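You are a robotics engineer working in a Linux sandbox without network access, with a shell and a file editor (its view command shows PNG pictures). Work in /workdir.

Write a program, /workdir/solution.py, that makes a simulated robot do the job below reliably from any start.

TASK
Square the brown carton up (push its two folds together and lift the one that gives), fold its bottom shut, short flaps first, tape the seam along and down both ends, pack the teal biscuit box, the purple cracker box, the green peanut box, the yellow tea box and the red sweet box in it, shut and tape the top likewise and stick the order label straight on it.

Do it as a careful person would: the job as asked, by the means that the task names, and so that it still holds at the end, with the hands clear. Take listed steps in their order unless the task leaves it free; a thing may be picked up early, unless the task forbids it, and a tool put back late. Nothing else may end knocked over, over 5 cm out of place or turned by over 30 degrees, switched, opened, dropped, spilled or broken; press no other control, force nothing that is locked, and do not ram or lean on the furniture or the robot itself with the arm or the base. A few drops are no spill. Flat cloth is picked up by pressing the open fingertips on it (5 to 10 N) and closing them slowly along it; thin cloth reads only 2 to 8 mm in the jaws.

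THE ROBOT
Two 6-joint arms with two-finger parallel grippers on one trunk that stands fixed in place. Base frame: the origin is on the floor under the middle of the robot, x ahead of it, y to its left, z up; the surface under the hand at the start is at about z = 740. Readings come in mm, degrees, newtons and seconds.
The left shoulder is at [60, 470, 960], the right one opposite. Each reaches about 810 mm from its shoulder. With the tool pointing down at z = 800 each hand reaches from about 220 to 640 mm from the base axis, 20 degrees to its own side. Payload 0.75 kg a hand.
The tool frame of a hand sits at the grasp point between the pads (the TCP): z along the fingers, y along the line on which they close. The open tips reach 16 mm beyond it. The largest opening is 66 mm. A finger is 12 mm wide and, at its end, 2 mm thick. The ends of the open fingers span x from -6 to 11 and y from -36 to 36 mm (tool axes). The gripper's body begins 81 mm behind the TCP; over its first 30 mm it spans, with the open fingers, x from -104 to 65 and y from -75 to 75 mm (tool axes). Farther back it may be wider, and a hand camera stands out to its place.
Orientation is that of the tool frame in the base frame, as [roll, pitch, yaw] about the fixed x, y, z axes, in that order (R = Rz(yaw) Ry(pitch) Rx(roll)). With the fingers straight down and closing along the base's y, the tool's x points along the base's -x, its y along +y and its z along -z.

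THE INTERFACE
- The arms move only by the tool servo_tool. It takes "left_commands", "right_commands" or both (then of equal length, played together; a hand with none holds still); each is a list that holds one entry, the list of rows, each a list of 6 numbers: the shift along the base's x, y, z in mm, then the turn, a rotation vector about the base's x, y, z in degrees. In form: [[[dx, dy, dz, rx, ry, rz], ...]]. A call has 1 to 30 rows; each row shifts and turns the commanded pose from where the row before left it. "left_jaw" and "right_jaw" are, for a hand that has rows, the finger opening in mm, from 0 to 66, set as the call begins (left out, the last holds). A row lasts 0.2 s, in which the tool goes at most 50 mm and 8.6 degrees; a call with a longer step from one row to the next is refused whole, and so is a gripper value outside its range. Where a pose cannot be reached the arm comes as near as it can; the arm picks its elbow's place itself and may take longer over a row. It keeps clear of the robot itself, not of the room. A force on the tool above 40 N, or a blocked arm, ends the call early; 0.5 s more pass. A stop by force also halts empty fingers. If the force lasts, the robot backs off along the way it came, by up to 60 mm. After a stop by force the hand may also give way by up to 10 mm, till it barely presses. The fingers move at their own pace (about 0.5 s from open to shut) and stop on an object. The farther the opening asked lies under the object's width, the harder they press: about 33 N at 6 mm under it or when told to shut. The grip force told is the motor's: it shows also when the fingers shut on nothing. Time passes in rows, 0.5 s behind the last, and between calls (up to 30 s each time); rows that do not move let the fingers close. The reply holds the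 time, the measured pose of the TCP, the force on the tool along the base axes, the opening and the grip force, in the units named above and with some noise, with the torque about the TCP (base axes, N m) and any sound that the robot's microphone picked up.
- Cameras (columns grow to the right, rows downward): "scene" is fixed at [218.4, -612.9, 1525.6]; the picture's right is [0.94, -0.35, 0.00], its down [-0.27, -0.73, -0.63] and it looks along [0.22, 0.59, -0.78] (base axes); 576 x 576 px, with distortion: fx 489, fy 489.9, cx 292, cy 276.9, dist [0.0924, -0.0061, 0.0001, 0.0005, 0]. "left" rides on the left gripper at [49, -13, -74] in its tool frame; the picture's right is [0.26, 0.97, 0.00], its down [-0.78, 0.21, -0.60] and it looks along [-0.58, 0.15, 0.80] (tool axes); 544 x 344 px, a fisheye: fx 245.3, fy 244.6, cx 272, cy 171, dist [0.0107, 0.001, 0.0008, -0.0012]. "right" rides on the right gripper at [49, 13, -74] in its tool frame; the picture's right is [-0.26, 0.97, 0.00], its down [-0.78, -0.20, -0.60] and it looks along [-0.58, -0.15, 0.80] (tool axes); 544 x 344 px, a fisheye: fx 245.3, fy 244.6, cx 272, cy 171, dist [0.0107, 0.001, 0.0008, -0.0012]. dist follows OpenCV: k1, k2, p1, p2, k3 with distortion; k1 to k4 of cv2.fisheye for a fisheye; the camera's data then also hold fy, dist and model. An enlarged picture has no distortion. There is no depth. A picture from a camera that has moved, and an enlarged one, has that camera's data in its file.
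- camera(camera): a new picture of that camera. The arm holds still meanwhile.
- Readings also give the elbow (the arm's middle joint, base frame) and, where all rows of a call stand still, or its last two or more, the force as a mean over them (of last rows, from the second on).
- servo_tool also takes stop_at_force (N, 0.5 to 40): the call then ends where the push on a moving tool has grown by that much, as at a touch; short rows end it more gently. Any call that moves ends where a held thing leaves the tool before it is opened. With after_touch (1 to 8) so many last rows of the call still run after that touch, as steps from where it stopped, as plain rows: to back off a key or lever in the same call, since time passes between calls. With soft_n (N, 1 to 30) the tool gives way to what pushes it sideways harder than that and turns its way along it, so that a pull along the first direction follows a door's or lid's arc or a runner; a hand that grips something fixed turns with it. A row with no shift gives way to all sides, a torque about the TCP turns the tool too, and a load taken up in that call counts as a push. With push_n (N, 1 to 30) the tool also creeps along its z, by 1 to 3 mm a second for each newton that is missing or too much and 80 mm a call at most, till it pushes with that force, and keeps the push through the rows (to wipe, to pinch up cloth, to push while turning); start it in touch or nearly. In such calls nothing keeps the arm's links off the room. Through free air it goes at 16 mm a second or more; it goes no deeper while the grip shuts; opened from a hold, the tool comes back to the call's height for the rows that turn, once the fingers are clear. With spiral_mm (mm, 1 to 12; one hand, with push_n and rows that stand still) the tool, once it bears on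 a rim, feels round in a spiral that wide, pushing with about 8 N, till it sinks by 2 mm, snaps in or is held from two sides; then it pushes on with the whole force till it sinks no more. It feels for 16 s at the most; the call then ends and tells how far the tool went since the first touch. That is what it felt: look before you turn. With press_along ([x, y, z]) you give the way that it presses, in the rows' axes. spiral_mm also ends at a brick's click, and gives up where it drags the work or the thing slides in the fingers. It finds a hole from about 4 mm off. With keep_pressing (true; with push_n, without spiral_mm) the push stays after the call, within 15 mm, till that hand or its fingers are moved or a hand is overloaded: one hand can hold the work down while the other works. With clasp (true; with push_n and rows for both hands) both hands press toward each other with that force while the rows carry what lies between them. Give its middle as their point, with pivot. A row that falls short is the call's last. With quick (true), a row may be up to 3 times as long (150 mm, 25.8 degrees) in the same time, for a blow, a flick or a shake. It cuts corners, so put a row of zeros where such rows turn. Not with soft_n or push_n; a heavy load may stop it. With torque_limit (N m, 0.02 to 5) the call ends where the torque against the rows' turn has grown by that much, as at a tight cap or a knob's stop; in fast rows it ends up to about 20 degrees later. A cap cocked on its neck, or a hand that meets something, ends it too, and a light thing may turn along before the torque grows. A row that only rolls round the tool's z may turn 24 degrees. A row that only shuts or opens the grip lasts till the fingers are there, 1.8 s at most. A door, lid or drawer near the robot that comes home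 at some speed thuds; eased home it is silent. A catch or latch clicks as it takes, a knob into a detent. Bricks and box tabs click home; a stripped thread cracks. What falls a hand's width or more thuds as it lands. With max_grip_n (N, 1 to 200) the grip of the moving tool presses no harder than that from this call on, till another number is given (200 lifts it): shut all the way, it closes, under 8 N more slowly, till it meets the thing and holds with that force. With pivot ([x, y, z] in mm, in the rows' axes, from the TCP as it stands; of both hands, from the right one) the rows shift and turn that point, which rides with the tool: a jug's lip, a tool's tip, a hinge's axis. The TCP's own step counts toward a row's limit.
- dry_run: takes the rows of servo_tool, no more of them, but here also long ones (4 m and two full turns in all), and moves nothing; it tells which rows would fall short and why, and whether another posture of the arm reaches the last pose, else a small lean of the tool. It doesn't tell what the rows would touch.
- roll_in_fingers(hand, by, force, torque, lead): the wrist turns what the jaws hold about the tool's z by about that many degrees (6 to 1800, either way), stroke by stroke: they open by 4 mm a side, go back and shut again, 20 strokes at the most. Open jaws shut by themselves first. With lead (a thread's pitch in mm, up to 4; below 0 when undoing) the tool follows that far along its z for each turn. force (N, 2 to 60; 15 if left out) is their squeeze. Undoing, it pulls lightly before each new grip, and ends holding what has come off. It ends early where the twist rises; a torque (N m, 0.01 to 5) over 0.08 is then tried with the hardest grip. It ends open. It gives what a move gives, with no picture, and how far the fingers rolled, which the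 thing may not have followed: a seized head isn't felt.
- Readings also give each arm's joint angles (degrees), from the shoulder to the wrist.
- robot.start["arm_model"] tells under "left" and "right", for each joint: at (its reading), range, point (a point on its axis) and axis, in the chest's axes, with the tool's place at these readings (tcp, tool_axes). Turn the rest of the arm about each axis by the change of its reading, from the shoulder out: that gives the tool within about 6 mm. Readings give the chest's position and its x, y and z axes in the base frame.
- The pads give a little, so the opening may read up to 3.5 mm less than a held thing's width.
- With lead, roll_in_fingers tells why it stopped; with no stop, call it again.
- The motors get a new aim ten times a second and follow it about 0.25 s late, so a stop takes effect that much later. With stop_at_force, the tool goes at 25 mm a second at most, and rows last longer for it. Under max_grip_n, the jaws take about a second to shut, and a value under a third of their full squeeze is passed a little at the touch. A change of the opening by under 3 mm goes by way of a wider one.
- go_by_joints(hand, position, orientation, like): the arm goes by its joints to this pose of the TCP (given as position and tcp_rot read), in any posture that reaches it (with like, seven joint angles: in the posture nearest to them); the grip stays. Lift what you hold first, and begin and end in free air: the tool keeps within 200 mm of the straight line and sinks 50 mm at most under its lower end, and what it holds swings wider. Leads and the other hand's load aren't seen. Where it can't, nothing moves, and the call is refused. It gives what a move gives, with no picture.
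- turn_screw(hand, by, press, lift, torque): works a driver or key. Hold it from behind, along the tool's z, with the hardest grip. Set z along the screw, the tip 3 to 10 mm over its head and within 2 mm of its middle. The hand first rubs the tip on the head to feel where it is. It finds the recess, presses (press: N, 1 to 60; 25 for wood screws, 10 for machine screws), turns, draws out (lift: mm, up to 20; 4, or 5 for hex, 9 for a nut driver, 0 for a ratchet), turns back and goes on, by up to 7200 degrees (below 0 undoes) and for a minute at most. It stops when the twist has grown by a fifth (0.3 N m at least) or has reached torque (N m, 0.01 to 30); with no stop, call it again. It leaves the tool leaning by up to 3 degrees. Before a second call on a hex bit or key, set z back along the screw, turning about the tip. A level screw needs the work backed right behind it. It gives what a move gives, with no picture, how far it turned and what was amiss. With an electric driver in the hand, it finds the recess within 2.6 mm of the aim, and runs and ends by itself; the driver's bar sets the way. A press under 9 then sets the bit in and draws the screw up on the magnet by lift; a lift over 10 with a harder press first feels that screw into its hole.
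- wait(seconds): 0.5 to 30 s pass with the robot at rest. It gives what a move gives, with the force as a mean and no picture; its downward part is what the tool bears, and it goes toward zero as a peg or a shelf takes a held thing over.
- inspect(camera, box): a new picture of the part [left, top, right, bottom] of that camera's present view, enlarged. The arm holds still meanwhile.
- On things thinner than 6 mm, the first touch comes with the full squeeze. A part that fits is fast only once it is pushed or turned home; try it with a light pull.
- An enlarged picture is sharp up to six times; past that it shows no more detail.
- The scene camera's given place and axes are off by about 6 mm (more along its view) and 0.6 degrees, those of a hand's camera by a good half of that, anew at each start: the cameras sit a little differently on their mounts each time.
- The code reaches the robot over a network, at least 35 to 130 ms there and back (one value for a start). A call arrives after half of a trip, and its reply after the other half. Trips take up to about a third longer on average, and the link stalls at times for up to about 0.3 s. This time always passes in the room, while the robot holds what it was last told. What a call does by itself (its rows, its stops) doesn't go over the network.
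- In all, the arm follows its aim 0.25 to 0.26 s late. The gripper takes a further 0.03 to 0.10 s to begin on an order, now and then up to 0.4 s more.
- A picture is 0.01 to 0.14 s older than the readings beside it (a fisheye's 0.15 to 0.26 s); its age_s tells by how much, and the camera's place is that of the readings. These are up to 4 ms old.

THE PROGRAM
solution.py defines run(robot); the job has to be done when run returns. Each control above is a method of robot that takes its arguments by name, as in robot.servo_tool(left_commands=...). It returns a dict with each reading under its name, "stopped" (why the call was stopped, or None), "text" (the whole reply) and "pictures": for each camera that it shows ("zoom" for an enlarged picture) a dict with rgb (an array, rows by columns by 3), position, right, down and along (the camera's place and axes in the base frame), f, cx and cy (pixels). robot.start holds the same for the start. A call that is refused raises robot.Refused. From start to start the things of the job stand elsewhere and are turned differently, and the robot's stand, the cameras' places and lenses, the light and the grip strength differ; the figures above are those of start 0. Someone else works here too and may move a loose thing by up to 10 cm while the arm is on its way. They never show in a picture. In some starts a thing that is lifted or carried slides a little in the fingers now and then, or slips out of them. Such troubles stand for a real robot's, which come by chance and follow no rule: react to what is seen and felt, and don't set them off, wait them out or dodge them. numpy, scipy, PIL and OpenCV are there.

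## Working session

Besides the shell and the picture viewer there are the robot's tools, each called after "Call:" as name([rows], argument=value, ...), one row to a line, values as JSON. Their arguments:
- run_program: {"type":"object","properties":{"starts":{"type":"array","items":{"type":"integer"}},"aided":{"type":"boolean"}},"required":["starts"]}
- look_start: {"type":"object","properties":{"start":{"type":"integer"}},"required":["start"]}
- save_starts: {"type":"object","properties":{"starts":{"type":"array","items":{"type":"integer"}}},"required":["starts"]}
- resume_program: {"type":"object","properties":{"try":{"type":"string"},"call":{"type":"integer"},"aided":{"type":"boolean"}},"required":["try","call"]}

Start 0 reads:
time_s: 0.0
left_position: [279.2, 72.9, 1074.6]
left_tcp_rot: [179.2, -0.5, 179.7]
left_contact_force: [1.0, -0.2, 0.3]
left_moment: [0.0, 0.0, -0.05]
left_gripper_width: 66.0
left_grasp_force: 0.1
left_joint angles: [61.1, 20.7, 0.0, 58.7, 0.1, 101.5, 60.7]
left_elbow: [137.8, 328.1, 1219.1]
right_position: [321.7, -144.3, 1029.9]
right_tcp_rot: [-179.4, -0.6, -179.8]
right_contact_force: [0.8, 0.0, 1.4]
right_moment: [0.0, 0.0, 0.02]
right_gripper_width: 66.0
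right_grasp_force: 0.2
right_joint angles: [51.2, 12.1, 0.0, 80.0, 0.1, 88.7, 50.9]
right_elbow: [135.8, -376.1, 1241.1]
chest position: [0.0, -0.1, 959.8]
chest axes: [[1.0, 0.0, 0.0], [0.0, 1.0, 0.0], [0.0, 0.0, 1.0]]
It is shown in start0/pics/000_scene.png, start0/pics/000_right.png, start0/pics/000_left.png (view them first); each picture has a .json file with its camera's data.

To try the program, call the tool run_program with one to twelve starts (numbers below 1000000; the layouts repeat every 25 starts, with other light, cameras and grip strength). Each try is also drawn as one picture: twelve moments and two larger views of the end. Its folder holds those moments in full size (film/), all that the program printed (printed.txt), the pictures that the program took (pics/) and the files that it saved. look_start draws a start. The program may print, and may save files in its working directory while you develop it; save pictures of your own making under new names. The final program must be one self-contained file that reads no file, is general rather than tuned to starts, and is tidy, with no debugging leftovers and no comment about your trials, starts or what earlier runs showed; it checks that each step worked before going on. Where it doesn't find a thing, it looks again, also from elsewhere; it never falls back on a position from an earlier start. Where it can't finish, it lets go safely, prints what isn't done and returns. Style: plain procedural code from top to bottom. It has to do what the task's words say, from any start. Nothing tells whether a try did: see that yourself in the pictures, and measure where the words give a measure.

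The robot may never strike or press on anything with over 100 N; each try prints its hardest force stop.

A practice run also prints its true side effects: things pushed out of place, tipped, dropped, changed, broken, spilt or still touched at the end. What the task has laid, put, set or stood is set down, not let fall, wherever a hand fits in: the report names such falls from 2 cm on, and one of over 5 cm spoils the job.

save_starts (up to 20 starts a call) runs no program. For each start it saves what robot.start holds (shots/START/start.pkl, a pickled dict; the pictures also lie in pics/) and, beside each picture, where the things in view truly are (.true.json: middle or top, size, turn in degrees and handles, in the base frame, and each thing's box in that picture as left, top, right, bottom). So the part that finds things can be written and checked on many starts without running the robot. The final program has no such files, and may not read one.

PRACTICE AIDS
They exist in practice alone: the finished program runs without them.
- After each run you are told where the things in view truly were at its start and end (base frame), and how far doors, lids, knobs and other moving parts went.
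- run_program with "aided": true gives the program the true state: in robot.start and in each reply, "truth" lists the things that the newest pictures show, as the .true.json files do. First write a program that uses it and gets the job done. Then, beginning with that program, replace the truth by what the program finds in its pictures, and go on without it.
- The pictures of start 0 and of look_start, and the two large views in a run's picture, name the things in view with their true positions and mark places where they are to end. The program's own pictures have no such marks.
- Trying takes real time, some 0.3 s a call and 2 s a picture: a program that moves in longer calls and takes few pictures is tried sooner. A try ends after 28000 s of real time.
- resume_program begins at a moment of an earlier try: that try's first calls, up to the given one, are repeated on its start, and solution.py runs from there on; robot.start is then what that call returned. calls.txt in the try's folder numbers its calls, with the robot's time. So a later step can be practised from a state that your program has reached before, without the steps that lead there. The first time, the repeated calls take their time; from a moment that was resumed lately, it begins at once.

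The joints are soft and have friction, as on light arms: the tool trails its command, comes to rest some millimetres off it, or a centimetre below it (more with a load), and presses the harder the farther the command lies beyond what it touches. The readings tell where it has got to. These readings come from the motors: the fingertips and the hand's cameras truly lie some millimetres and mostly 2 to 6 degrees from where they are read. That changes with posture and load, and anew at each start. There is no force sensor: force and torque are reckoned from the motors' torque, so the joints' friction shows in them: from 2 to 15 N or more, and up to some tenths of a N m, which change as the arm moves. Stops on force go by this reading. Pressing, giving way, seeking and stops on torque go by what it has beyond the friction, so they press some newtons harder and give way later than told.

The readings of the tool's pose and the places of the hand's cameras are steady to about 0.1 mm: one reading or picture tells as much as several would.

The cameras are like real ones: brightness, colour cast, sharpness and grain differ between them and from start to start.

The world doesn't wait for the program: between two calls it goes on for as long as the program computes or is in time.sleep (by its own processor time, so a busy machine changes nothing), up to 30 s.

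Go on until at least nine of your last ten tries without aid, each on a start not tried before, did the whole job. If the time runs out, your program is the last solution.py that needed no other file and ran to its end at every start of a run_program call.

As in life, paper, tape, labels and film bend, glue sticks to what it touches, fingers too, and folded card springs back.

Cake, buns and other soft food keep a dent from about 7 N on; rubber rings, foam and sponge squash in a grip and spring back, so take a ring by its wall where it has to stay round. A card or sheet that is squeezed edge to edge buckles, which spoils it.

```bash
cd /workdir; ls -laR . | head -50; nproc; free -g; python3 -c "import sys; print(sys.version)"; pip list 2>/dev/null
```

```text
.:
total 16
drwxr-xr-x  4 agent agent 4096 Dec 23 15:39 .
drwxr-xr-x 22 root  root  4096 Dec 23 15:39 ..
drwxr-xr-x  2 agent agent 4096 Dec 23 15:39 pics
drwxr-xr-x  3 agent agent 4096 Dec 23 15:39 start0

./pics:
total 8
drwxr-xr-x 2 agent agent 4096 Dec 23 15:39 .
drwxr-xr-x 4 agent agent 4096 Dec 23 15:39 ..

./start0:
total 12
drwxr-xr-x 3 agent agent 4096 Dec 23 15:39 .
drwxr-xr-x 4 agent agent 4096 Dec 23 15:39 ..
drwxr-xr-x 2 agent agent 4096 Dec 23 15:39 pics

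./start0/pics:
total 992
drwxr-xr-x 2 agent agent   4096 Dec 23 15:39 .
drwxr-xr-x 3 agent agent   4096 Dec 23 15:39 ..
-rw-r--r-- 1 agent agent    269 Jan  1  1970 000_left.json
-rw-r--r-- 1 agent agent 267333 Jan  1  1970 000_left.png
-rw-r--r-- 1 agent agent    271 Jan  1  1970 000_right.json
-rw-r--r-- 1 agent agent 251964 Jan  1  1970 000_right.png
-rw-r--r-- 1 agent agent    273 Jan  1  1970 000_scene.json
-rw-r--r-- 1 agent agent 467672 Jan  1  1970 000_scene.png
2
               total        used        free      shared  buff/cache   available
Mem:               3           0           3           0           0           3
Swap:              0           0           0
3.13.15 (main, Aug  5 2026, 12:25:43) [GCC 15.3.0]
```

View /workdir/start0/pics/000_scene.png

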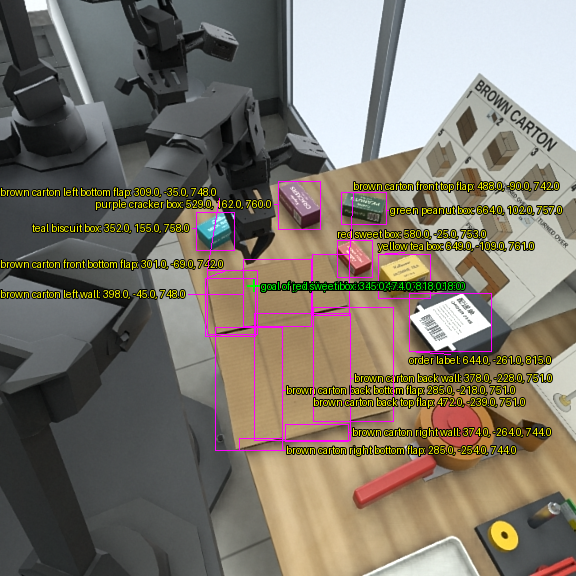

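View /workdir/start0/pics/000_right.png

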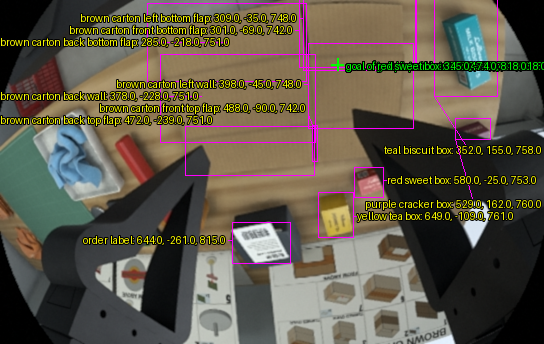

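View /workdir/start0/pics/000_left.png

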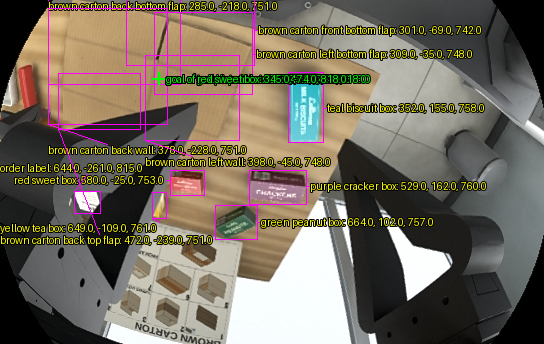

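Call:
save_starts(starts=[0,1,2,3,4,5,6,7,8,9,10,11,12,13,14,15,16,17,18,19])

```text
shots/0: start.pkl, pics/000_scene.true.json, pics/000_right.true.json, pics/000_left.true.json
shots/1: start.pkl, pics/000_scene.true.json, pics/000_right.true.json, pics/000_left.true.json
shots/2: start.pkl, pics/000_scene.true.json, pics/000_right.true.json, pics/000_left.true.json
shots/3: start.pkl, pics/000_scene.true.json, pics/000_right.true.json, pics/000_left.true.json
shots/4: start.pkl, pics/000_scene.true.json, pics/000_right.true.json, pics/000_left.true.json
shots/5: start.pkl, pics/000_scene.true.json, pics/000_right.true.json, pics/000_left.true.json
shots/6: start.pkl, pics/000_scene.true.json, pics/000_right.true.json, pics/000_left.true.json
shots/7: start.pkl, pics/000_scene.true.json, pics/000_right.true.json, pics/000_left.true.json
shots/8: start.pkl, pics/000_scene.true.json, pics/000_right.true.json, pics/000_left.true.json
shots/9: start.pkl, pics/000_scene.true.json, pics/000_right.true.json, pics/000_left.true.json
shots/10: start.pkl, pics/000_scene.true.json, pics/000_right.true.json, pics/000_left.true.json
shots/11: start.pkl, pics/000_scene.true.json, pics/000_right.true.json, pics/000_left.true.json
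shots/12: start.pkl, pics/000_scene.true.json, pics/000_right.true.json, pics/000_left.true.json
shots/13: start.pkl, pics/000_scene.true.json, pics/000_right.true.json, pics/000_left.true.json
shots/14: start.pkl, pics/000_scene.true.json, pics/000_right.true.json, pics/000_left.true.json
shots/15: start.pkl, pics/000_scene.true.json, pics/000_right.true.json, pics/000_left.true.json
shots/16: start.pkl, pics/000_scene.true.json, pics/000_right.true.json, pics/000_left.true.json
shots/17: start.pkl, pics/000_scene.true.json, pics/000_right.true.json, pics/000_left.true.json
shots/18: start.pkl, pics/000_scene.true.json, pics/000_right.true.json, pics/000_left.true.json
shots/19: start.pkl, pics/000_scene.true.json, pics/000_right.true.json, pics/000_left.true.json
```

```bash
cd /workdir; cat start0/pics/*.json; python3 -c "
import numpy, scipy, cv2, PIL; print(numpy.__version__, scipy.__version__, cv2.__version__, PIL.__version__)"; python3 -c "import matplotlib" ; python3 -c "import mujoco"; which gcc g++ cc
```

```text
{"position": [230.6, 59.5, 1149.4], "right": [-0.2488, 0.9685, 0.0161], "down": [0.782, 0.1911, 0.5933], "along": [0.5715, 0.1602, -0.8049], "f": 245.3, "cx": 272.0, "cy": 171.0, "fy": 244.6, "dist": [0.0107, 0.001, 0.0008, -0.0012], "model": "fisheye", "age_s": 0.221}{"position": [274.0, -131.3, 1104.1], "right": [0.254, 0.9671, -0.0127], "down": [0.782, -0.1977, 0.5911], "along": [0.5692, -0.1601, -0.8065], "f": 245.3, "cx": 272.0, "cy": 171.0, "fy": 244.6, "dist": [0.0107, 0.001, 0.0008, -0.0012], "model": "fisheye", "age_s": 0.23}{"position": [218.4, -612.9, 1525.6], "right": [0.9365, -0.3506, 0.0], "down": [-0.2733, -0.73, -0.6264], "along": [0.2196, 0.5867, -0.7795], "f": 489.0, "cx": 292.0, "cy": 276.9, "fy": 489.9, "dist": [0.0924, -0.0061, 0.0001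, 0.0005, 0], "model": "radial", "age_s": 0.069}2.3.5 1.16.1 4.12.0 12.3.0Traceback (most recent call last):
  File "<string>", line 1, in <module>
    import matplotlib
ModuleNotFoundError: No module named 'matplotlib'
which: no gcc in (/usr/local/sbin:/usr/local/bin:/usr/sbin:/usr/bin:/sbin:/bin)
which: no g++ in (/usr/local/sbin:/usr/local/bin:/usr/sbin:/usr/bin:/sbin:/bin)
which: no cc in (/usr/local/sbin:/usr/local/bin:/usr/sbin:/usr/bin:/sbin:/bin)
```

Call:
save_starts(starts=[20,21,22,23,24])

```text
shots/20: start.pkl, pics/000_scene.true.json, pics/000_right.true.json, pics/000_left.true.json
shots/21: start.pkl, pics/000_scene.true.json, pics/000_right.true.json, pics/000_left.true.json
shots/22: start.pkl, pics/000_scene.true.json, pics/000_right.true.json, pics/000_left.true.json
shots/23: start.pkl, pics/000_scene.true.json, pics/000_right.true.json, pics/000_left.true.json
shots/24: start.pkl, pics/000_scene.true.json, pics/000_right.true.json, pics/000_left.true.json
```

```bash
cd /workdir; ls -R shots/0; python3 -c "
import json
d=json.load(open('shots/0/pics/000_scene.true.json'))
print(type(d))
for t in (d if isinstance(d,list) else d.items()): print(t)
import pickle
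s=pickle.load(open('shots/0/start.pkl','rb'))
for k,v in s.items():
    if k!='pictures': print(k, v)
print({k:{kk:(vv if kk!='rgb' else vv.shape) for kk,vv in v.items()} for k,v in s['pictures'].items()})
"
```

```text
shots/0:
pics
start.pkl

shots/0/pics:
000_left.json
000_left.png
000_left.true.json
000_right.json
000_right.png
000_right.true.json
000_scene.json
000_scene.png
000_scene.true.json
<class 'dict'>
('time_s', 0.0)
('things', [{'name': 'teal biscuit box', 'centre': [352.0, 155.0, 758.0], 'size': [115.0, 50.0, 36.0], 'yaw': 19.0, 'tilt': 0, 'foot_top_z': [740.0, 776.0], 'box': [196, 212, 234, 250]}, {'name': 'brown carton inside', 'top': [345.0, -74.0, 818.0], 'size': [208.0, 138.0], 'yaw': -96.0}, {'name': 'purple cracker box', 'centre': [529.0, 162.0, 760.0], 'size': [110.0, 48.0, 40.0], 'yaw': 99.0, 'tilt': 0, 'foot_top_z': [740.0, 780.0], 'box': [278, 181, 320, 229]}, {'name': 'green peanut box', 'centre': [664.0, 102.0, 757.0], 'size': [90.0, 45.0, 34.0], 'yaw': 141.0, 'tilt': 0, 'foot_top_z': [740.0, 774.0], 'box': [341, 192, 386, 224]}, {'name': 'yellow tea box', 'centre': [649.0, -109.0, 761.0], 'size': [80.0, 52.0, 42.0], 'yaw': 5.0, 'tilt': 0, 'foot_top_z': [740.0, 782.0], 'box': [378, 254, 430, 298]}, {'name': 'red sweet box', 'centre': [580.0, -25.0, 753.0], 'size': [70.0, 40.0, 26.0], 'yaw': 99.0, 'tilt': 0, 'foot_top_z': [740.0, 766.0], 'box': [337, 240, 372, 277]}, {'name': 'order label', 'centre': [644.0, -261.0, 815.0], 'size': [76.0, 114.0, 0.0], 'yaw': -85.0, 'tilt': 0, 'foot_top_z': [814.0, 816.0], 'box': [409, 293, 491, 351]}, {'name': 'brown carton back bottom flap', 'centre': [285.0, -218.0, 751.0], 'handles': [[252.0, -250.0, 751.0]], 'moves': 'turns', 'axis': [-0.11, -0.99, 0.0], 'pivot': [323.0, -222.0, 751.0], 'now': 0.0, 'shut_open':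 [90.0, 0.0], 'box': [215, 327, 282, 450]}, {'name': 'brown carton back wall', 'centre': [378.0, -228.0, 751.0], 'moves': 'turns', 'axis': [-0.99, 0.11, 0.0], 'pivot': [366.0, -338.0, 749.0], 'now': 178.0, 'shut_open': [90.0, 0.0], 'box': [254, 313, 350, 440]}, {'name': 'brown carton front bottom flap', 'centre': [301.0, -69.0, 742.0], 'handles': [[276.0, -31.0, 742.0]], 'moves': 'turns', 'axis': [0.11, 0.99, 0.0], 'pivot': [339.0, -73.0, 742.0], 'now': 0.0, 'shut_open': [90.0, 0.0], 'box': [205, 278, 255, 336]}, {'name': 'brown carton left bottom flap', 'centre': [309.0, -35.0, 748.0], 'handles': [[277.0, -55.0, 749.0]], 'moves': 'turns', 'axis': [-0.11, -0.99, 0.03], 'pivot': [347.0, -39.0, 748.0], 'now': 0.0, 'shut_open': [90.0, 0.0], 'box': [207, 270, 257, 334]}, {'name': 'brown carton right bottom flap', 'centre': [285.0, -254.0, 744.0], 'handles': [[258.0, -226.0, 744.0]], 'moves': 'turns', 'axis': [0.11, 0.99, -0.03], 'pivot': [323.0, -258.0, 744.0], 'now': -0.0, 'shut_open': [90.0, 0.0], 'box': [239, 438, 282, 450]}, {'name': 'brown carton left wall', 'centre': [398.0, -45.0, 748.0], 'moves': 'turns', 'axis': [-0.99, 0.11, 0.0], 'pivot': [390.0, -119.0, 749.0], 'now': 2.0, 'shut_open': [90.0, 0.0], 'box': [243, 259, 311, 326]}, {'name': 'brown carton right wall', 'centre': [374.0, -264.0, 744.0], 'moves': 'turns', 'axis': [-0.99, 0.11, 0.0], 'pivot': [383.0, -189.0, 743.0], 'now': 2.0, 'shut_open': [90.0, 0.0], 'box': [285, 424, 348, 441]}, {'name': 'brown carton back top flap', 'centre': [472.0, -239.0, 751.0], 'handles': [[501.0, -242.0, 751.0]], 'moves': 'turns', 'axis': [0.11, 0.99, 0.0], 'pivot': [434.0, -234.0, 751.0], 'now': 0.0, 'shut_open': [90.0, 0.0], 'box': [313, 307, 393, 421]}, {'name': 'brown carton front top flap', 'centre': [488.0, -90.0, 742.0],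 'handles': [[517.0, -93.0, 742.0]], 'moves': 'turns', 'axis': [-0.11, -0.99, 0.0], 'pivot': [450.0, -85.0, 742.0], 'now': 0.0, 'shut_open': [90.0, 0.0], 'box': [312, 254, 349, 315]}])
stopped None
text time_s: 0.0
left_position: [279.2, 72.9, 1074.6]
left_tcp_rot: [179.2, -0.5, 179.7]
left_contact_force: [1.0, -0.2, 0.3]
left_moment: [0.0, 0.0, -0.05]
left_gripper_width: 66.0
left_grasp_force: 0.1
left_joint angles: [61.1, 20.7, 0.0, 58.7, 0.1, 101.5, 60.7]
left_elbow: [137.8, 328.1, 1219.1]
right_position: [321.7, -144.3, 1029.9]
right_tcp_rot: [-179.4, -0.6, -179.8]
right_contact_force: [0.8, 0.0, 1.4]
right_moment: [0.0, 0.0, 0.02]
right_gripper_width: 66.0
right_grasp_force: 0.2
right_joint angles: [51.2, 12.1, 0.0, 80.0, 0.1, 88.7, 50.9]
right_elbow: [135.8, -376.1, 1241.1]
chest position: [0.0, -0.1, 959.8]
chest axes: [[1.0, 0.0, 0.0], [0.0, 1.0, 0.0], [0.0, 0.0, 1.0]]
time_s 0.0
left_position [279.2, 72.9, 1074.6]
left_tcp_rot [179.2, -0.5, 179.7]
left_contact_force [1.0, -0.2, 0.3]
left_moment [0.0, 0.0, -0.05]
left_gripper_width 66.0
left_grasp_force 0.1
left_joint angles [61.1, 20.7, 0.0, 58.7, 0.1, 101.5, 60.7]
left_elbow [137.8, 328.1, 1219.1]
right_position [321.7, -144.3, 1029.9]
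right_tcp_rot [-179.4, -0.6, -179.8]
right_contact_force [0.8, 0.0, 1.4]
right_moment [0.0, 0.0, 0.02]
right_gripper_width 66.0
right_grasp_force 0.2
right_joint angles [51.2, 12.1, 0.0, 80.0, 0.1, 88.7, 50.9]
right_elbow [135.8, -376.1, 1241.1]
chest position [0.0, -0.1, 959.8]
chest axes [[1.0, 0.0, 0.0], [0.0, 1.0, 0.0], [0.0, 0.0, 1.0]]
arm_model {'left': {'at': [61.08, 20.73, 0.0, 58.72, 0.06, 101.5, 60.74], 'range': [[-175.0, 175.0], [-104.0, 70.0], [0.0, 0.0], [2.0, 178.0], [-175.0, 175.0], [-105.0, 126.0], [-175.0, 175.0]], 'point': [[60.0, 470.0, -48.1], [60.0, 470.0, 0.0], [60.0, 470.0, 0.0], [138.3, 328.3, 259.5], [233.4, 156.2, 296.1], [280.9, 70.1, 314.4], [280.0, 71.6, 209.7]], 'axis': [[0.0, 0.0, -1.0], [0.8753, 0.4835, 0.0], [0.0, 0.0, 0.0], [0.8753, 0.4835, 0.0], [-0.4754, 0.8605, -0.183], [0.8754, 0.4834, -0.001], [0.009, -0.0141, 0.9999]], 'slides': [False, False, False, False, False, False, False], 'tcp': [279.2, 72.9, 114.7], 'tool_axes': [[-1.0, 0.0054, 0.0082], [0.0055, 0.9999, 0.0141], [-0.0082, 0.0141, -0.9999]]}, 'right': {'at': [51.18, 12.09, 0.0, 80.04, 0.08, 88.74, 50.89], 'range': [[-175.0, 175.0], [-104.0, 70.0], [0.0, 0.0], [2.0, 178.0], [-175.0, 175.0], [-105.0, 126.0], [-175.0, 175.0]], 'point': [[60.0, -470.0, -48.0], [60.0, -470.0, 0.0], [60.0, -470.0, 0.0], [135.9, -375.7, 280.9], [261.2, -220.0, 273.4], [323.9, -142.1, 269.7], [322.7, -143.3, 165.0]], 'axis': [[0.0, 0.0, 1.0], [-0.7791, 0.6269, 0.0], [0.0, 0.0, 0.0], [-0.7791, 0.6269, 0.0], [0.6265, 0.7785, -0.0372], [-0.7791, 0.627, 0.0014], [-0.0107, -0.0111, -0.9999]], 'slides': [False, False, False, False, False, False, False], 'tcp': [321.8, -144.3, 70.0], 'tool_axes': [[-0.9999, -0.0042, 0.0099], [-0.0043, 0.9999, -0.011], [-0.0099, -0.0111, -0.9999]]}}
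{'scene': {'position': array([ 218.4, -612.9, 1525.6]), 'right': array([ 0.9365, -0.3506,  0.    ]), 'down': array([-0.2733, -0.73  , -0.6264]), 'along': array([ 0.2196,  0.5867, -0.7795]), 'f': 489.0, 'cx': 292.0, 'cy': 276.9, 'fy': 489.9, 'dist': array([ 0.0924, -0.0061,  0.0001,  0.0005,  0.    ]), 'model': 'radial', 'age_s': 0.069, 'rgb': (576, 576, 3)}, 'right': {'position': array([ 274. , -131.3, 1104.1]), 'right': array([ 0.254 ,  0.9671, -0.0127]), 'down': array([ 0.782 , -0.1977,  0.5911]), 'along': array([ 0.5692, -0.1601, -0.8065]), 'f': 245.3, 'cx': 272.0, 'cy': 171.0, 'fy': 244.6, 'dist': array([ 0.0107,  0.001 ,  0.0008, -0.0012]), 'model': 'fisheye', 'age_s': 0.23, 'rgb': (344, 544, 3)}, 'left': {'position': array([ 230.6,   59.5, 1149.4]), 'right': array([-0.2488,  0.9685,  0.0161]), 'down': array([0.782 , 0.1911, 0.5933]), 'along': array([ 0.5715,  0.1602, -0.8049]), 'f': 245.3, 'cx': 272.0, 'cy': 171.0, 'fy': 244.6, 'dist': array([ 0.0107,  0.001 ,  0.0008, -0.0012]), 'model': 'fisheye', 'age_s': 0.221, 'rgb': (344, 544, 3)}}
```

```bash
cd /workdir; mkdir -p tools view; cat > tools/montage.py <<'E'
import sys
from PIL import Image, ImageDraw
def montage(files, out, cols, scale=1.0, labels=None):
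    ims=[Image.open(f).convert('RGB') for f in files]
    ims=[i.resize((int(i.width*scale),int(i.height*scale)),Image.LANCZOS) for i in ims]
    w=max(i.width for i in ims);h=max(i.height for i in ims)
    rows=(len(ims)+cols-1)//cols
    M=Image.new('RGB',(w*cols,h*rows))
    d=ImageDraw.Draw(M)
    for k,i in enumerate(ims):
        M.paste(i,((k%cols)*w,(k//cols)*h))
        d.text(((k%cols)*w+3,(k//cols)*h+3),labels[k] if labels else '/'.join(files[k].split('/')[-3:]),fill=(255,255,0))
    M.save(out)
if __name__=='__main__':
    montage(sys.argv[4:],sys.argv[1],int(sys.argv[2]),float(sys.argv[3]))
E
python3 - <<'E'
import pickle
from PIL import Image
for s in range(25):
    d=pickle.load(open(f'shots/{s}/start.pkl','rb'))
    for c in d['pictures']:
        Image.fromarray(d['pictures'][c]['rgb']).save(f'shots/{s}/raw_{c}.png')
E
python3 tools/montage.py view/m.png 3 1.0 shots/{0,1,2,3,4,5}/raw_scene.png
```

```text
(no output)
```

View /workdir/view/m.png

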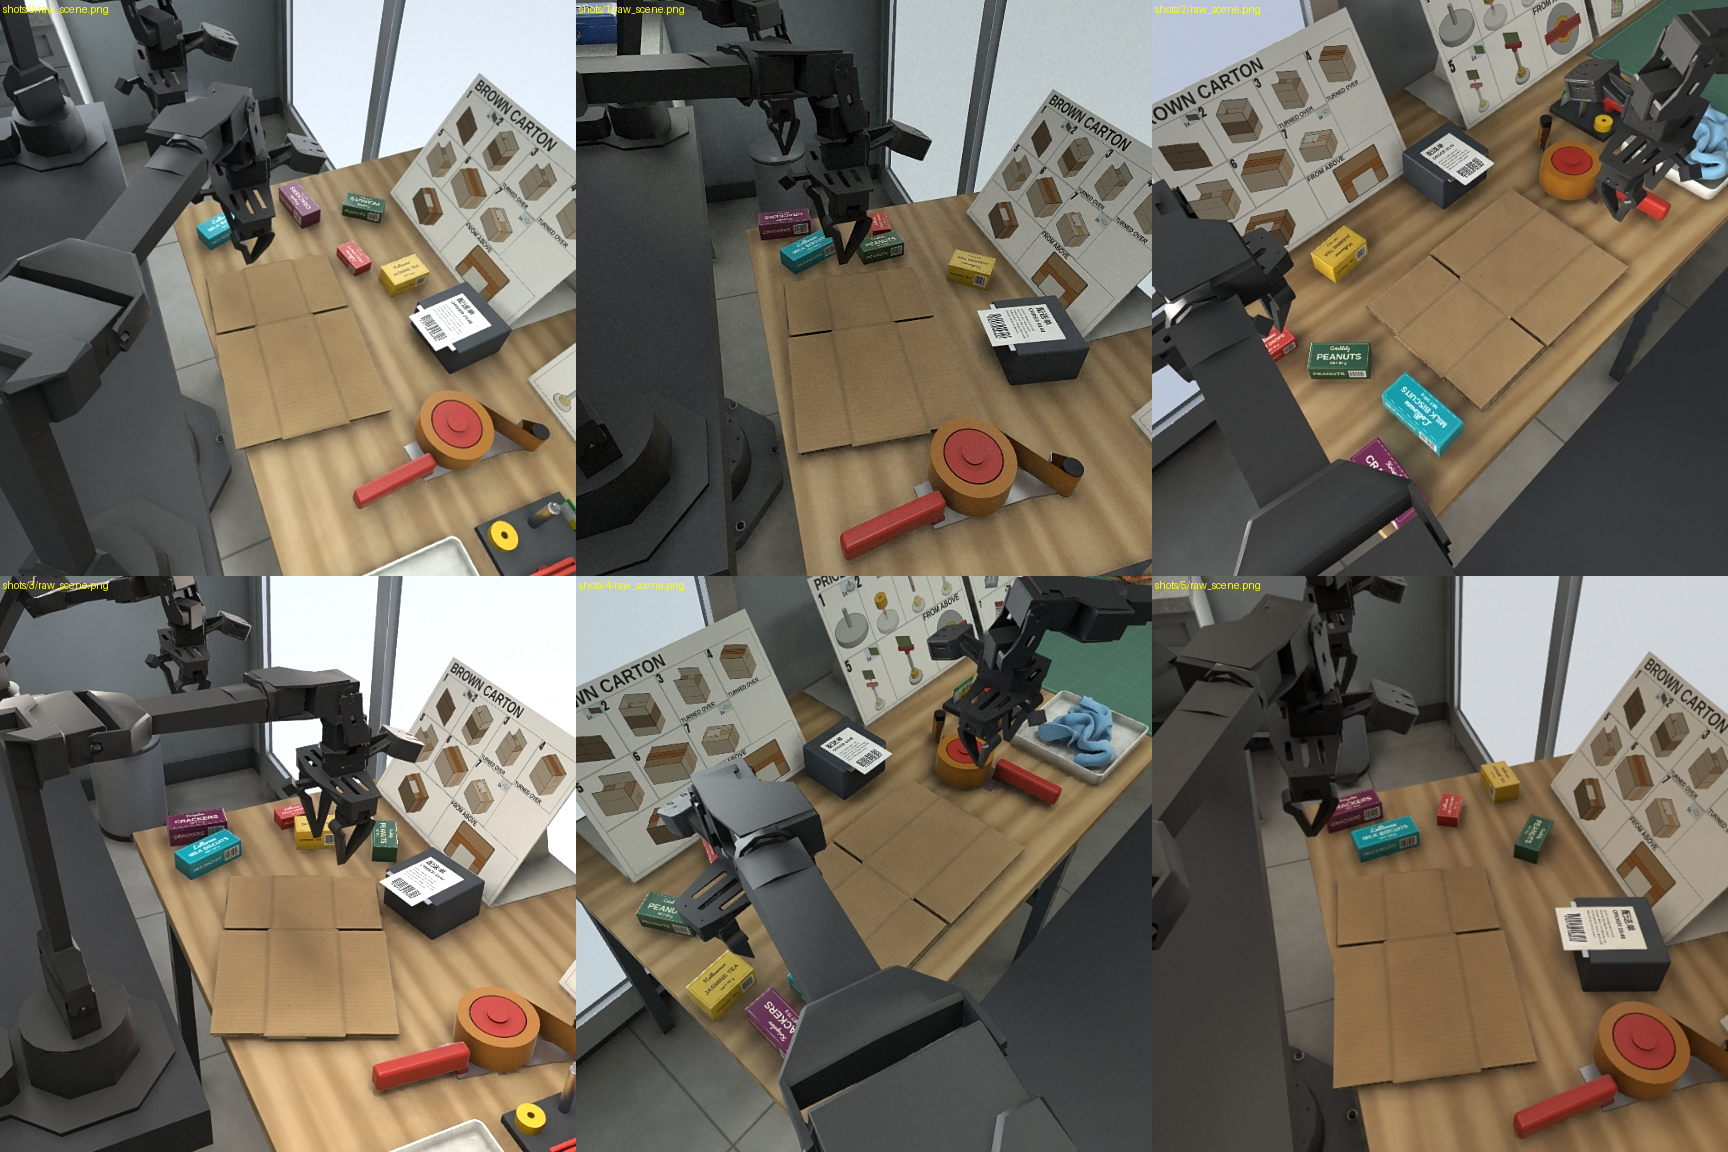

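```bash
cd /workdir; python3 tools/montage.py view/m.png 5 0.66 shots/{6,7,8,9,10,11,12,13,14,15,16,17,18,19,20,21,22,23,24}/raw_scene.png
python3 - <<'E'
import json,pickle
for s in range(25):
    T={}
    for c in ['scene','left','right']:
        for t in json.load(open(f'shots/{s}/pics/000_{c}.true.json'))['things']: T[t['name']]=t
    d=pickle.load(open(f'shots/{s}/start.pkl','rb'))
    print('---',s,'cam',d['pictures']['scene']['position'],d['pictures']['scene']['f'],'L',d['left_position'],'R',d['right_position'], d['chest position'])
    i=T.get('brown carton inside'); print('  inside',i and (i['top'],i['size'],i['yaw']), 'label',T.get('order label') and (T['order label']['centre'],T['order label']['yaw'],T['order label']['size']), 'backwall', T['brown carton back wall']['centre'], T['brown carton back wall']['axis'])
    print('  ',[(n.split()[0],[int(v) for v in t['centre']],int(t['yaw'])) for n,t in T.items() if n.endswith('box')], [n for n in T if not n.endswith('box') and 'carton' not in n and n!='order label'])
E
```

```text
--- 0 cam [ 218.4 -612.9 1525.6] 489.0 L [279.2, 72.9, 1074.6] R [321.7, -144.3, 1029.9] [0.0, -0.1, 959.8]
  inside ([345.0, -74.0, 818.0], [208.0, 138.0], -96.0) label ([644.0, -261.0, 815.0], -85.0, [76.0, 114.0, 0.0]) backwall [378.0, -228.0, 751.0] [-0.99, 0.11, 0.0]
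   [('teal', [352, 155, 758], 19), ('purple', [529, 162, 760], 99), ('green', [664, 102, 757], 141), ('yellow', [649, -109, 761], 5), ('red', [580, -25, 753], 99)] []
--- 1 cam [ 246.2 -825.4 1382.4] 495.3 L [349.5, 42.5, 980.0] R [356.1, -328.0, 1013.3] [0.0, -0.1, 960.1]
  inside ([371.0, -207.0, 818.0], [208.0, 138.0], -95.0) label ([638.0, -373.0, 815.0], -99.0, [76.0, 114.0, 0.0]) backwall [406.0, -361.0, 751.0] [-1.0, 0.09, 0.0]
   [('teal', [369, -20, 758], 25), ('purple', [334, 86, 760], 175), ('green', [510, -49, 757], 5), ('yellow', [657, -172, 761], 141), ('red', [533, 33, 753], 83)] []
--- 2 cam [  69.8  458.4 1584.8] 613.3 L [439.7, 384.5, 1051.9] R [280.9, -65.4, 1051.5] [0.1, -0.2, 960.1]
  inside ([384.0, 50.0, 818.0], [208.0, 138.0], -90.0) label ([649.0, -145.0, 815.0], -90.0, [76.0, 114.0, 0.0]) backwall [434.0, -100.0, 751.0] [-1.0, 0.0, 0.0]
   [('teal', [359, 225, 758], 2), ('purple', [319, 326, 760], 175), ('green', [509, 253, 757], -135), ('yellow', [667, 123, 761], 96), ('red', [606, 313, 753], -93)] []
--- 3 cam [   43.3 -1152.9  1591.4] 785.1 L [350.8, 29.4, 1031.7] R [409.9, -417.3, 1026.4] [0.0, 0.1, 959.9]
  inside ([405.0, -222.0, 818.0], [208.0, 138.0], -113.0) label ([630.0, -308.0, 815.0], -77.0, [76.0, 114.0, 0.0]) backwall [392.0, -379.0, 751.0] [-0.92, 0.39, 0.0]
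   [('teal', [356, -28, 758], 18), ('purple', [362, 61, 760], -8), ('green', [672, -112, 757], -117), ('yellow', [564, -43, 761], -19), ('red', [552, 37, 753], 2)] ['red tape gun']
--- 4 cam [  61.3  543.9 1542.9] 592.8 L [365.9, 344.7, 1006.1] R [348.7, -53.1, 1023.5] [-0.0, 0.1, 960.0]
  inside ([384.0, 100.0, 818.0], [208.0, 138.0], -90.0) label ([649.0, -95.0, 815.0], -90.0, [76.0, 114.0, 0.0]) backwall [434.0, -50.0, 751.0] [-1.0, 0.0, 0.0]
   [('teal', [359, 275, 758], 2), ('purple', [364, 355, 760], -2), ('green', [639, 344, 757], -152), ('yellow', [481, 369, 761], -87), ('red', [689, 211, 753], 157)] ['red tape gun']
--- 5 cam [ 258.1 -601.5 1481.8] 571.4 L [352.7, 223.9, 1055.9] R [273.7, -91.9, 1066.2] [-0.1, -0.0, 959.9]
  inside ([347.0, -23.0, 818.0], [208.0, 138.0], -100.0) label ([629.0, -179.0, 815.0], -106.0, [76.0, 114.0, 0.0]) backwall [369.0, -180.0, 751.0] [-0.98, 0.18, 0.0]
   [('teal', [389, 160, 758], 6), ('purple', [345, 254, 760], 7), ('green', [648, 76, 757], -133), ('yellow', [648, 248, 761], -89), ('red', [528, 206, 753], 63)] []
--- 6 cam [ 138.8 -564.8 1533.1] 519.0 L [342.8, 82.6, 1005.2] R [313.9, -162.0, 1052.1] [-0.0, -0.1, 960.1]
  inside ([377.0, -101.0, 818.0], [208.0, 138.0], -110.0) label ([630.0, -317.0, 815.0], -87.0, [76.0, 114.0, 0.0]) backwall [374.0, -259.0, 751.0] [-0.94, 0.34, 0.0]
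   [('teal', [393, 70, 758], -13), ('purple', [328, 170, 760], 4), ('green', [627, -53, 757], 126), ('yellow', [592, 155, 761], -180), ('red', [543, 64, 753], -89)] []
--- 7 cam [ 239.2 -606.6 1448.4] 583.1 L [354.8, 220.8, 1045.4] R [279.5, -72.1, 1065.2] [-0.2, -0.0, 960.0]
  inside ([363.0, -16.0, 818.0], [208.0, 138.0], -86.0) label ([622.0, -222.0, 815.0], -89.0, [76.0, 114.0, 0.0]) backwall [422.0, -162.0, 751.0] [-1.0, -0.06, 0.0]
   [('teal', [335, 173, 758], -3), ('purple', [362, 275, 760], -2), ('green', [498, 191, 757], 152), ('yellow', [671, 126, 761], 123), ('red', [597, 271, 753], -180)] []
--- 8 cam [ 246.6 -652.  1422. ] 624.9 L [320.9, 147.1, 1017.7] R [344.7, -73.6, 1016.9] [0.2, 0.0, 960.1]
  inside ([298.0, 5.0, 818.0], [208.0, 138.0], -80.0) label ([637.0, -191.0, 815.0], -85.0, [76.0, 114.0, 0.0]) backwall [372.0, -135.0, 751.0] [-0.99, -0.17, 0.0]
   [('teal', [464, 193, 758], -23), ('purple', [323, 226, 760], -56), ('green', [581, 68, 757], -159), ('yellow', [635, 245, 761], 123), ('red', [586, -61, 753], -78)] []
--- 9 cam [ 342.3 -578.9 1405. ] 485.0 L [436.3, 400.7, 1074.9] R [283.9, -47.5, 1041.4] [0.1, -0.1, 960.0]
  inside ([349.0, 43.0, 818.0], [208.0, 138.0], -83.0) label ([639.0, -126.0, 815.0], -88.0, [76.0, 114.0, 0.0]) backwall [416.0, -100.0, 751.0] [-0.99, -0.12, 0.0]
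   [('teal', [353, 225, 758], -7), ('purple', [343, 319, 760], 6), ('green', [630, 161, 757], 37), ('yellow', [490, 261, 761], 147), ('red', [606, 283, 753], 104)] []
--- 10 cam [ 291.3 -570.1 1420.4] 523.5 L [339.9, 292.5, 1043.9] R [285.1, -44.1, 1074.8] [-0.0, 0.1, 960.0]
  inside ([385.0, 44.0, 818.0], [208.0, 138.0], -96.0) label ([633.0, -108.0, 815.0], -98.0, [76.0, 114.0, 0.0]) backwall [419.0, -110.0, 751.0] [-0.99, 0.1, 0.0]
   [('teal', [469, 217, 758], 171), ('purple', [397, 302, 760], 12), ('green', [693, 186, 757], -75), ('yellow', [591, 227, 761], 100), ('red', [668, 325, 753], 143)] []
--- 11 cam [-409.6  732.  1982.2] 785.1 L [349.3, 41.7, 1010.3] R [458.3, -356.2, 1033.3] [-0.1, -0.2, 960.0]
  inside ([301.0, -171.0, 818.0], [208.0, 138.0], -73.0) label ([585.0, -325.0, 815.0], -91.0, [76.0, 114.0, 0.0]) backwall [391.0, -301.0, 751.0] [-0.96, -0.29, 0.0]
   [('teal', [579, 72, 758], 140), ('purple', [319, 36, 760], 12), ('green', [425, 104, 757], 97), ('yellow', [612, -44, 761], -84), ('red', [576, -176, 753], -95)] ['label feeder', 'red tape gun']
--- 12 cam [  30.8  361.6 1554.6] 527.0 L [336.3, 106.3, 1001.8] R [329.6, -125.7, 999.3] [0.0, -0.0, 960.1]
  inside ([312.0, -66.0, 818.0], [208.0, 138.0], -91.0) label ([616.0, -258.0, 815.0], -90.0, [76.0, 114.0, 0.0]) backwall [359.0, -217.0, 751.0] [-1.0, 0.02, 0.0]
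   [('teal', [362, 116, 758], 13), ('purple', [422, 207, 760], 167), ('green', [627, 143, 757], 106), ('yellow', [529, 117, 761], -172), ('red', [556, -36, 753], -58)] []
--- 13 cam [ 191.7  780.1 1630.1] 761.6 L [280.4, 70.4, 1067.0] R [379.5, -251.4, 1030.6] [0.0, -0.1, 960.0]
  inside ([369.0, -160.0, 818.0], [208.0, 138.0], -89.0) label ([626.0, -325.0, 815.0], -97.0, [76.0, 114.0, 0.0]) backwall [421.0, -309.0, 751.0] [-1.0, -0.01, 0.0]
   [('teal', [435, 18, 758], 0), ('purple', [403, 111, 760], -15), ('green', [631, 95, 757], -106), ('yellow', [668, -180, 761], -98), ('red', [536, 52, 753], -91)] []
--- 14 cam [ 189.5 -503.5 1558.4] 524.4 L [321.6, 146.6, 1005.4] R [279.7, -71.0, 1034.9] [0.0, 0.1, 960.0]
  inside ([358.0, -29.0, 818.0], [208.0, 138.0], -106.0) label ([619.0, -205.0, 815.0], -97.0, [76.0, 114.0, 0.0]) backwall [366.0, -187.0, 751.0] [-0.96, 0.27, 0.0]
   [('teal', [354, 167, 758], -3), ('purple', [379, 253, 760], 11), ('green', [602, 85, 757], 175), ('yellow', [520, 167, 761], 166), ('red', [653, 234, 753], -80)] []
--- 15 cam [ 140.4 -817.2 1348.6] 577.5 L [284.9, 43.6, 1071.2] R [344.0, -296.2, 1013.9] [-0.0, -0.1, 959.9]
  inside ([353.0, -178.0, 818.0], [208.0, 138.0], -108.0) label ([565.0, -354.0, 815.0], -92.0, [76.0, 114.0, 0.0]) backwall [355.0, -336.0, 751.0] [-0.95, 0.31, 0.0]
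   [('teal', [457, 67, 758], 92), ('purple', [316, 122, 760], -16), ('green', [604, -235, 757], 168), ('yellow', [613, -31, 761], -46), ('red', [563, 96, 753], -36)] []
--- 16 cam [  19.2  967.  1501.9] 721.4 L [384.5, 260.8, 1000.9] R [338.9, -96.9, 1007.2] [0.0, 0.2, 960.0]
  inside ([321.0, -9.0, 818.0], [208.0, 138.0], -88.0) label ([640.0, -134.0, 815.0], -93.0, [76.0, 114.0, 0.0]) backwall [377.0, -157.0, 751.0] [-1.0, -0.04, 0.0]
   [('teal', [328, 166, 758], -4), ('purple', [336, 263, 760], 1), ('green', [578, 98, 757], -130), ('yellow', [555, 230, 761], 33), ('red', [694, 200, 753], 122)] []
--- 17 cam [ 247.8 -800.9 1380.6] 555.8 L [336.0, 107.0, 1005.5] R [314.1, -161.8, 1046.4] [-0.1, -0.1, 959.9]
  inside ([388.0, -148.0, 818.0], [208.0, 138.0], -87.0) label ([627.0, -228.0, 815.0], -97.0, [76.0, 114.0, 0.0]) backwall [444.0, -296.0, 751.0] [-1.0, -0.04, 0.0]
   [('teal', [351, 69, 758], 5), ('purple', [324, 168, 760], 4), ('green', [540, 26, 757], 15), ('yellow', [672, 147, 761], 80), ('red', [564, 116, 753], 43)] []
--- 18 cam [ 254.9 -578.6 1568.5] 505.1 L [335.2, 111.8, 995.3] R [320.9, -146.6, 1043.7] [0.1, -0.2, 960.0]
  inside ([347.0, -108.0, 818.0], [208.0, 138.0], -85.0) label ([634.0, -298.0, 815.0], -85.0, [76.0, 114.0, 0.0]) backwall [408.0, -254.0, 751.0] [-1.0, -0.08, 0.0]
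   [('teal', [491, 66, 758], -167), ('purple', [349, 131, 760], -76), ('green', [626, -112, 757], -84), ('yellow', [490, 165, 761], -5), ('red', [650, 136, 753], 30)] []
--- 19 cam [ 238.3 -620.3 1552.1] 519.9 L [400.5, 189.1, 983.4] R [333.9, -112.7, 1009.9] [-0.1, 0.1, 960.1]
  inside ([429.0, -84.0, 818.0], [208.0, 138.0], -93.0) label ([683.0, -130.0, 815.0], -103.0, [76.0, 114.0, 0.0]) backwall [470.0, -237.0, 751.0] [-1.0, 0.06, 0.0]
   [('teal', [411, 126, 758], -3), ('purple', [399, 203, 760], 3), ('green', [538, 171, 757], -10), ('yellow', [681, 170, 761], 80), ('red', [621, 71, 753], -33)] []
--- 20 cam [ 254.5  703.  1333.8] 477.1 L [411.8, 237.3, 969.9] R [331.7, -119.7, 1041.6] [-0.1, 0.0, 959.9]
  inside ([360.0, -11.0, 818.0], [208.0, 138.0], -73.0) label ([633.0, -195.0, 815.0], -83.0, [76.0, 114.0, 0.0]) backwall [451.0, -139.0, 751.0] [-0.96, -0.29, 0.0]
   [('teal', [365, 171, 758], 0), ('purple', [330, 254, 760], 16), ('green', [532, 234, 757], 44), ('yellow', [677, 227, 761], 30), ('red', [600, 54, 753], -101)] []
--- 21 cam [  34.5 1000.9 1510.2] 785.1 L [359.7, 212.8, 1056.5] R [284.4, -45.7, 1041.8] [-0.2, -0.2, 960.2]
  inside ([384.0, 50.0, 818.0], [208.0, 138.0], -90.0) label ([649.0, -145.0, 815.0], -90.0, [76.0, 114.0, 0.0]) backwall [434.0, -100.0, 751.0] [-1.0, 0.0, 0.0]
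   [('teal', [359, 225, 758], 2), ('purple', [364, 305, 760], -2), ('green', [668, 220, 757], 57), ('yellow', [504, 305, 761], 2), ('red', [667, 115, 753], 4)] []
--- 22 cam [ 366.3  798.4 1305.9] 488.7 L [400.2, 271.8, 1029.4] R [287.9, -11.1, 1049.0] [-0.1, -0.1, 960.2]
  inside ([328.0, 61.0, 818.0], [208.0, 138.0], -86.0) label ([618.0, -134.0, 815.0], -91.0, [76.0, 114.0, 0.0]) backwall [389.0, -84.0, 751.0] [-1.0, -0.08, 0.0]
   [('teal', [378, 231, 758], -5), ('purple', [378, 304, 760], 4), ('green', [512, 245, 757], 8), ('yellow', [625, 290, 761], -154), ('red', [668, 145, 753], 130)] []
--- 23 cam [ 243.4  532.4 1432.3] 664.0 L [282.5, 60.6, 1062.8] R [309.6, -170.5, 1059.5] [-0.2, -0.1, 960.0]
  inside ([384.0, -100.0, 818.0], [208.0, 138.0], -90.0) label ([649.0, -295.0, 815.0], -90.0, [76.0, 114.0, 0.0]) backwall [434.0, -250.0, 751.0] [-1.0, 0.0, 0.0]
   [('teal', [359, 75, 758], 2), ('purple', [364, 155, 760], -2), ('green', [628, -102, 757], 165), ('yellow', [481, 104, 761], 106), ('red', [574, 81, 753], 153)] []
--- 24 cam [ 199.3 -682.8 1392. ] 728.9 L [380.5, 250.8, 995.6] R [282.7, -56.5, 1041.0] [-0.1, -0.0, 959.9]
  inside ([317.0, -36.0, 818.0], [208.0, 138.0], -70.0) label ([634.0, -106.0, 815.0], -97.0, [76.0, 114.0, 0.0]) backwall [414.0, -160.0, 751.0] [-0.94, -0.34, 0.0]
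   [('teal', [341, 154, 758], 7), ('purple', [356, 260, 760], -9), ('green', [518, 176, 757], 12), ('yellow', [475, 263, 761], -90), ('red', [567, 47, 753], 31)] []
```

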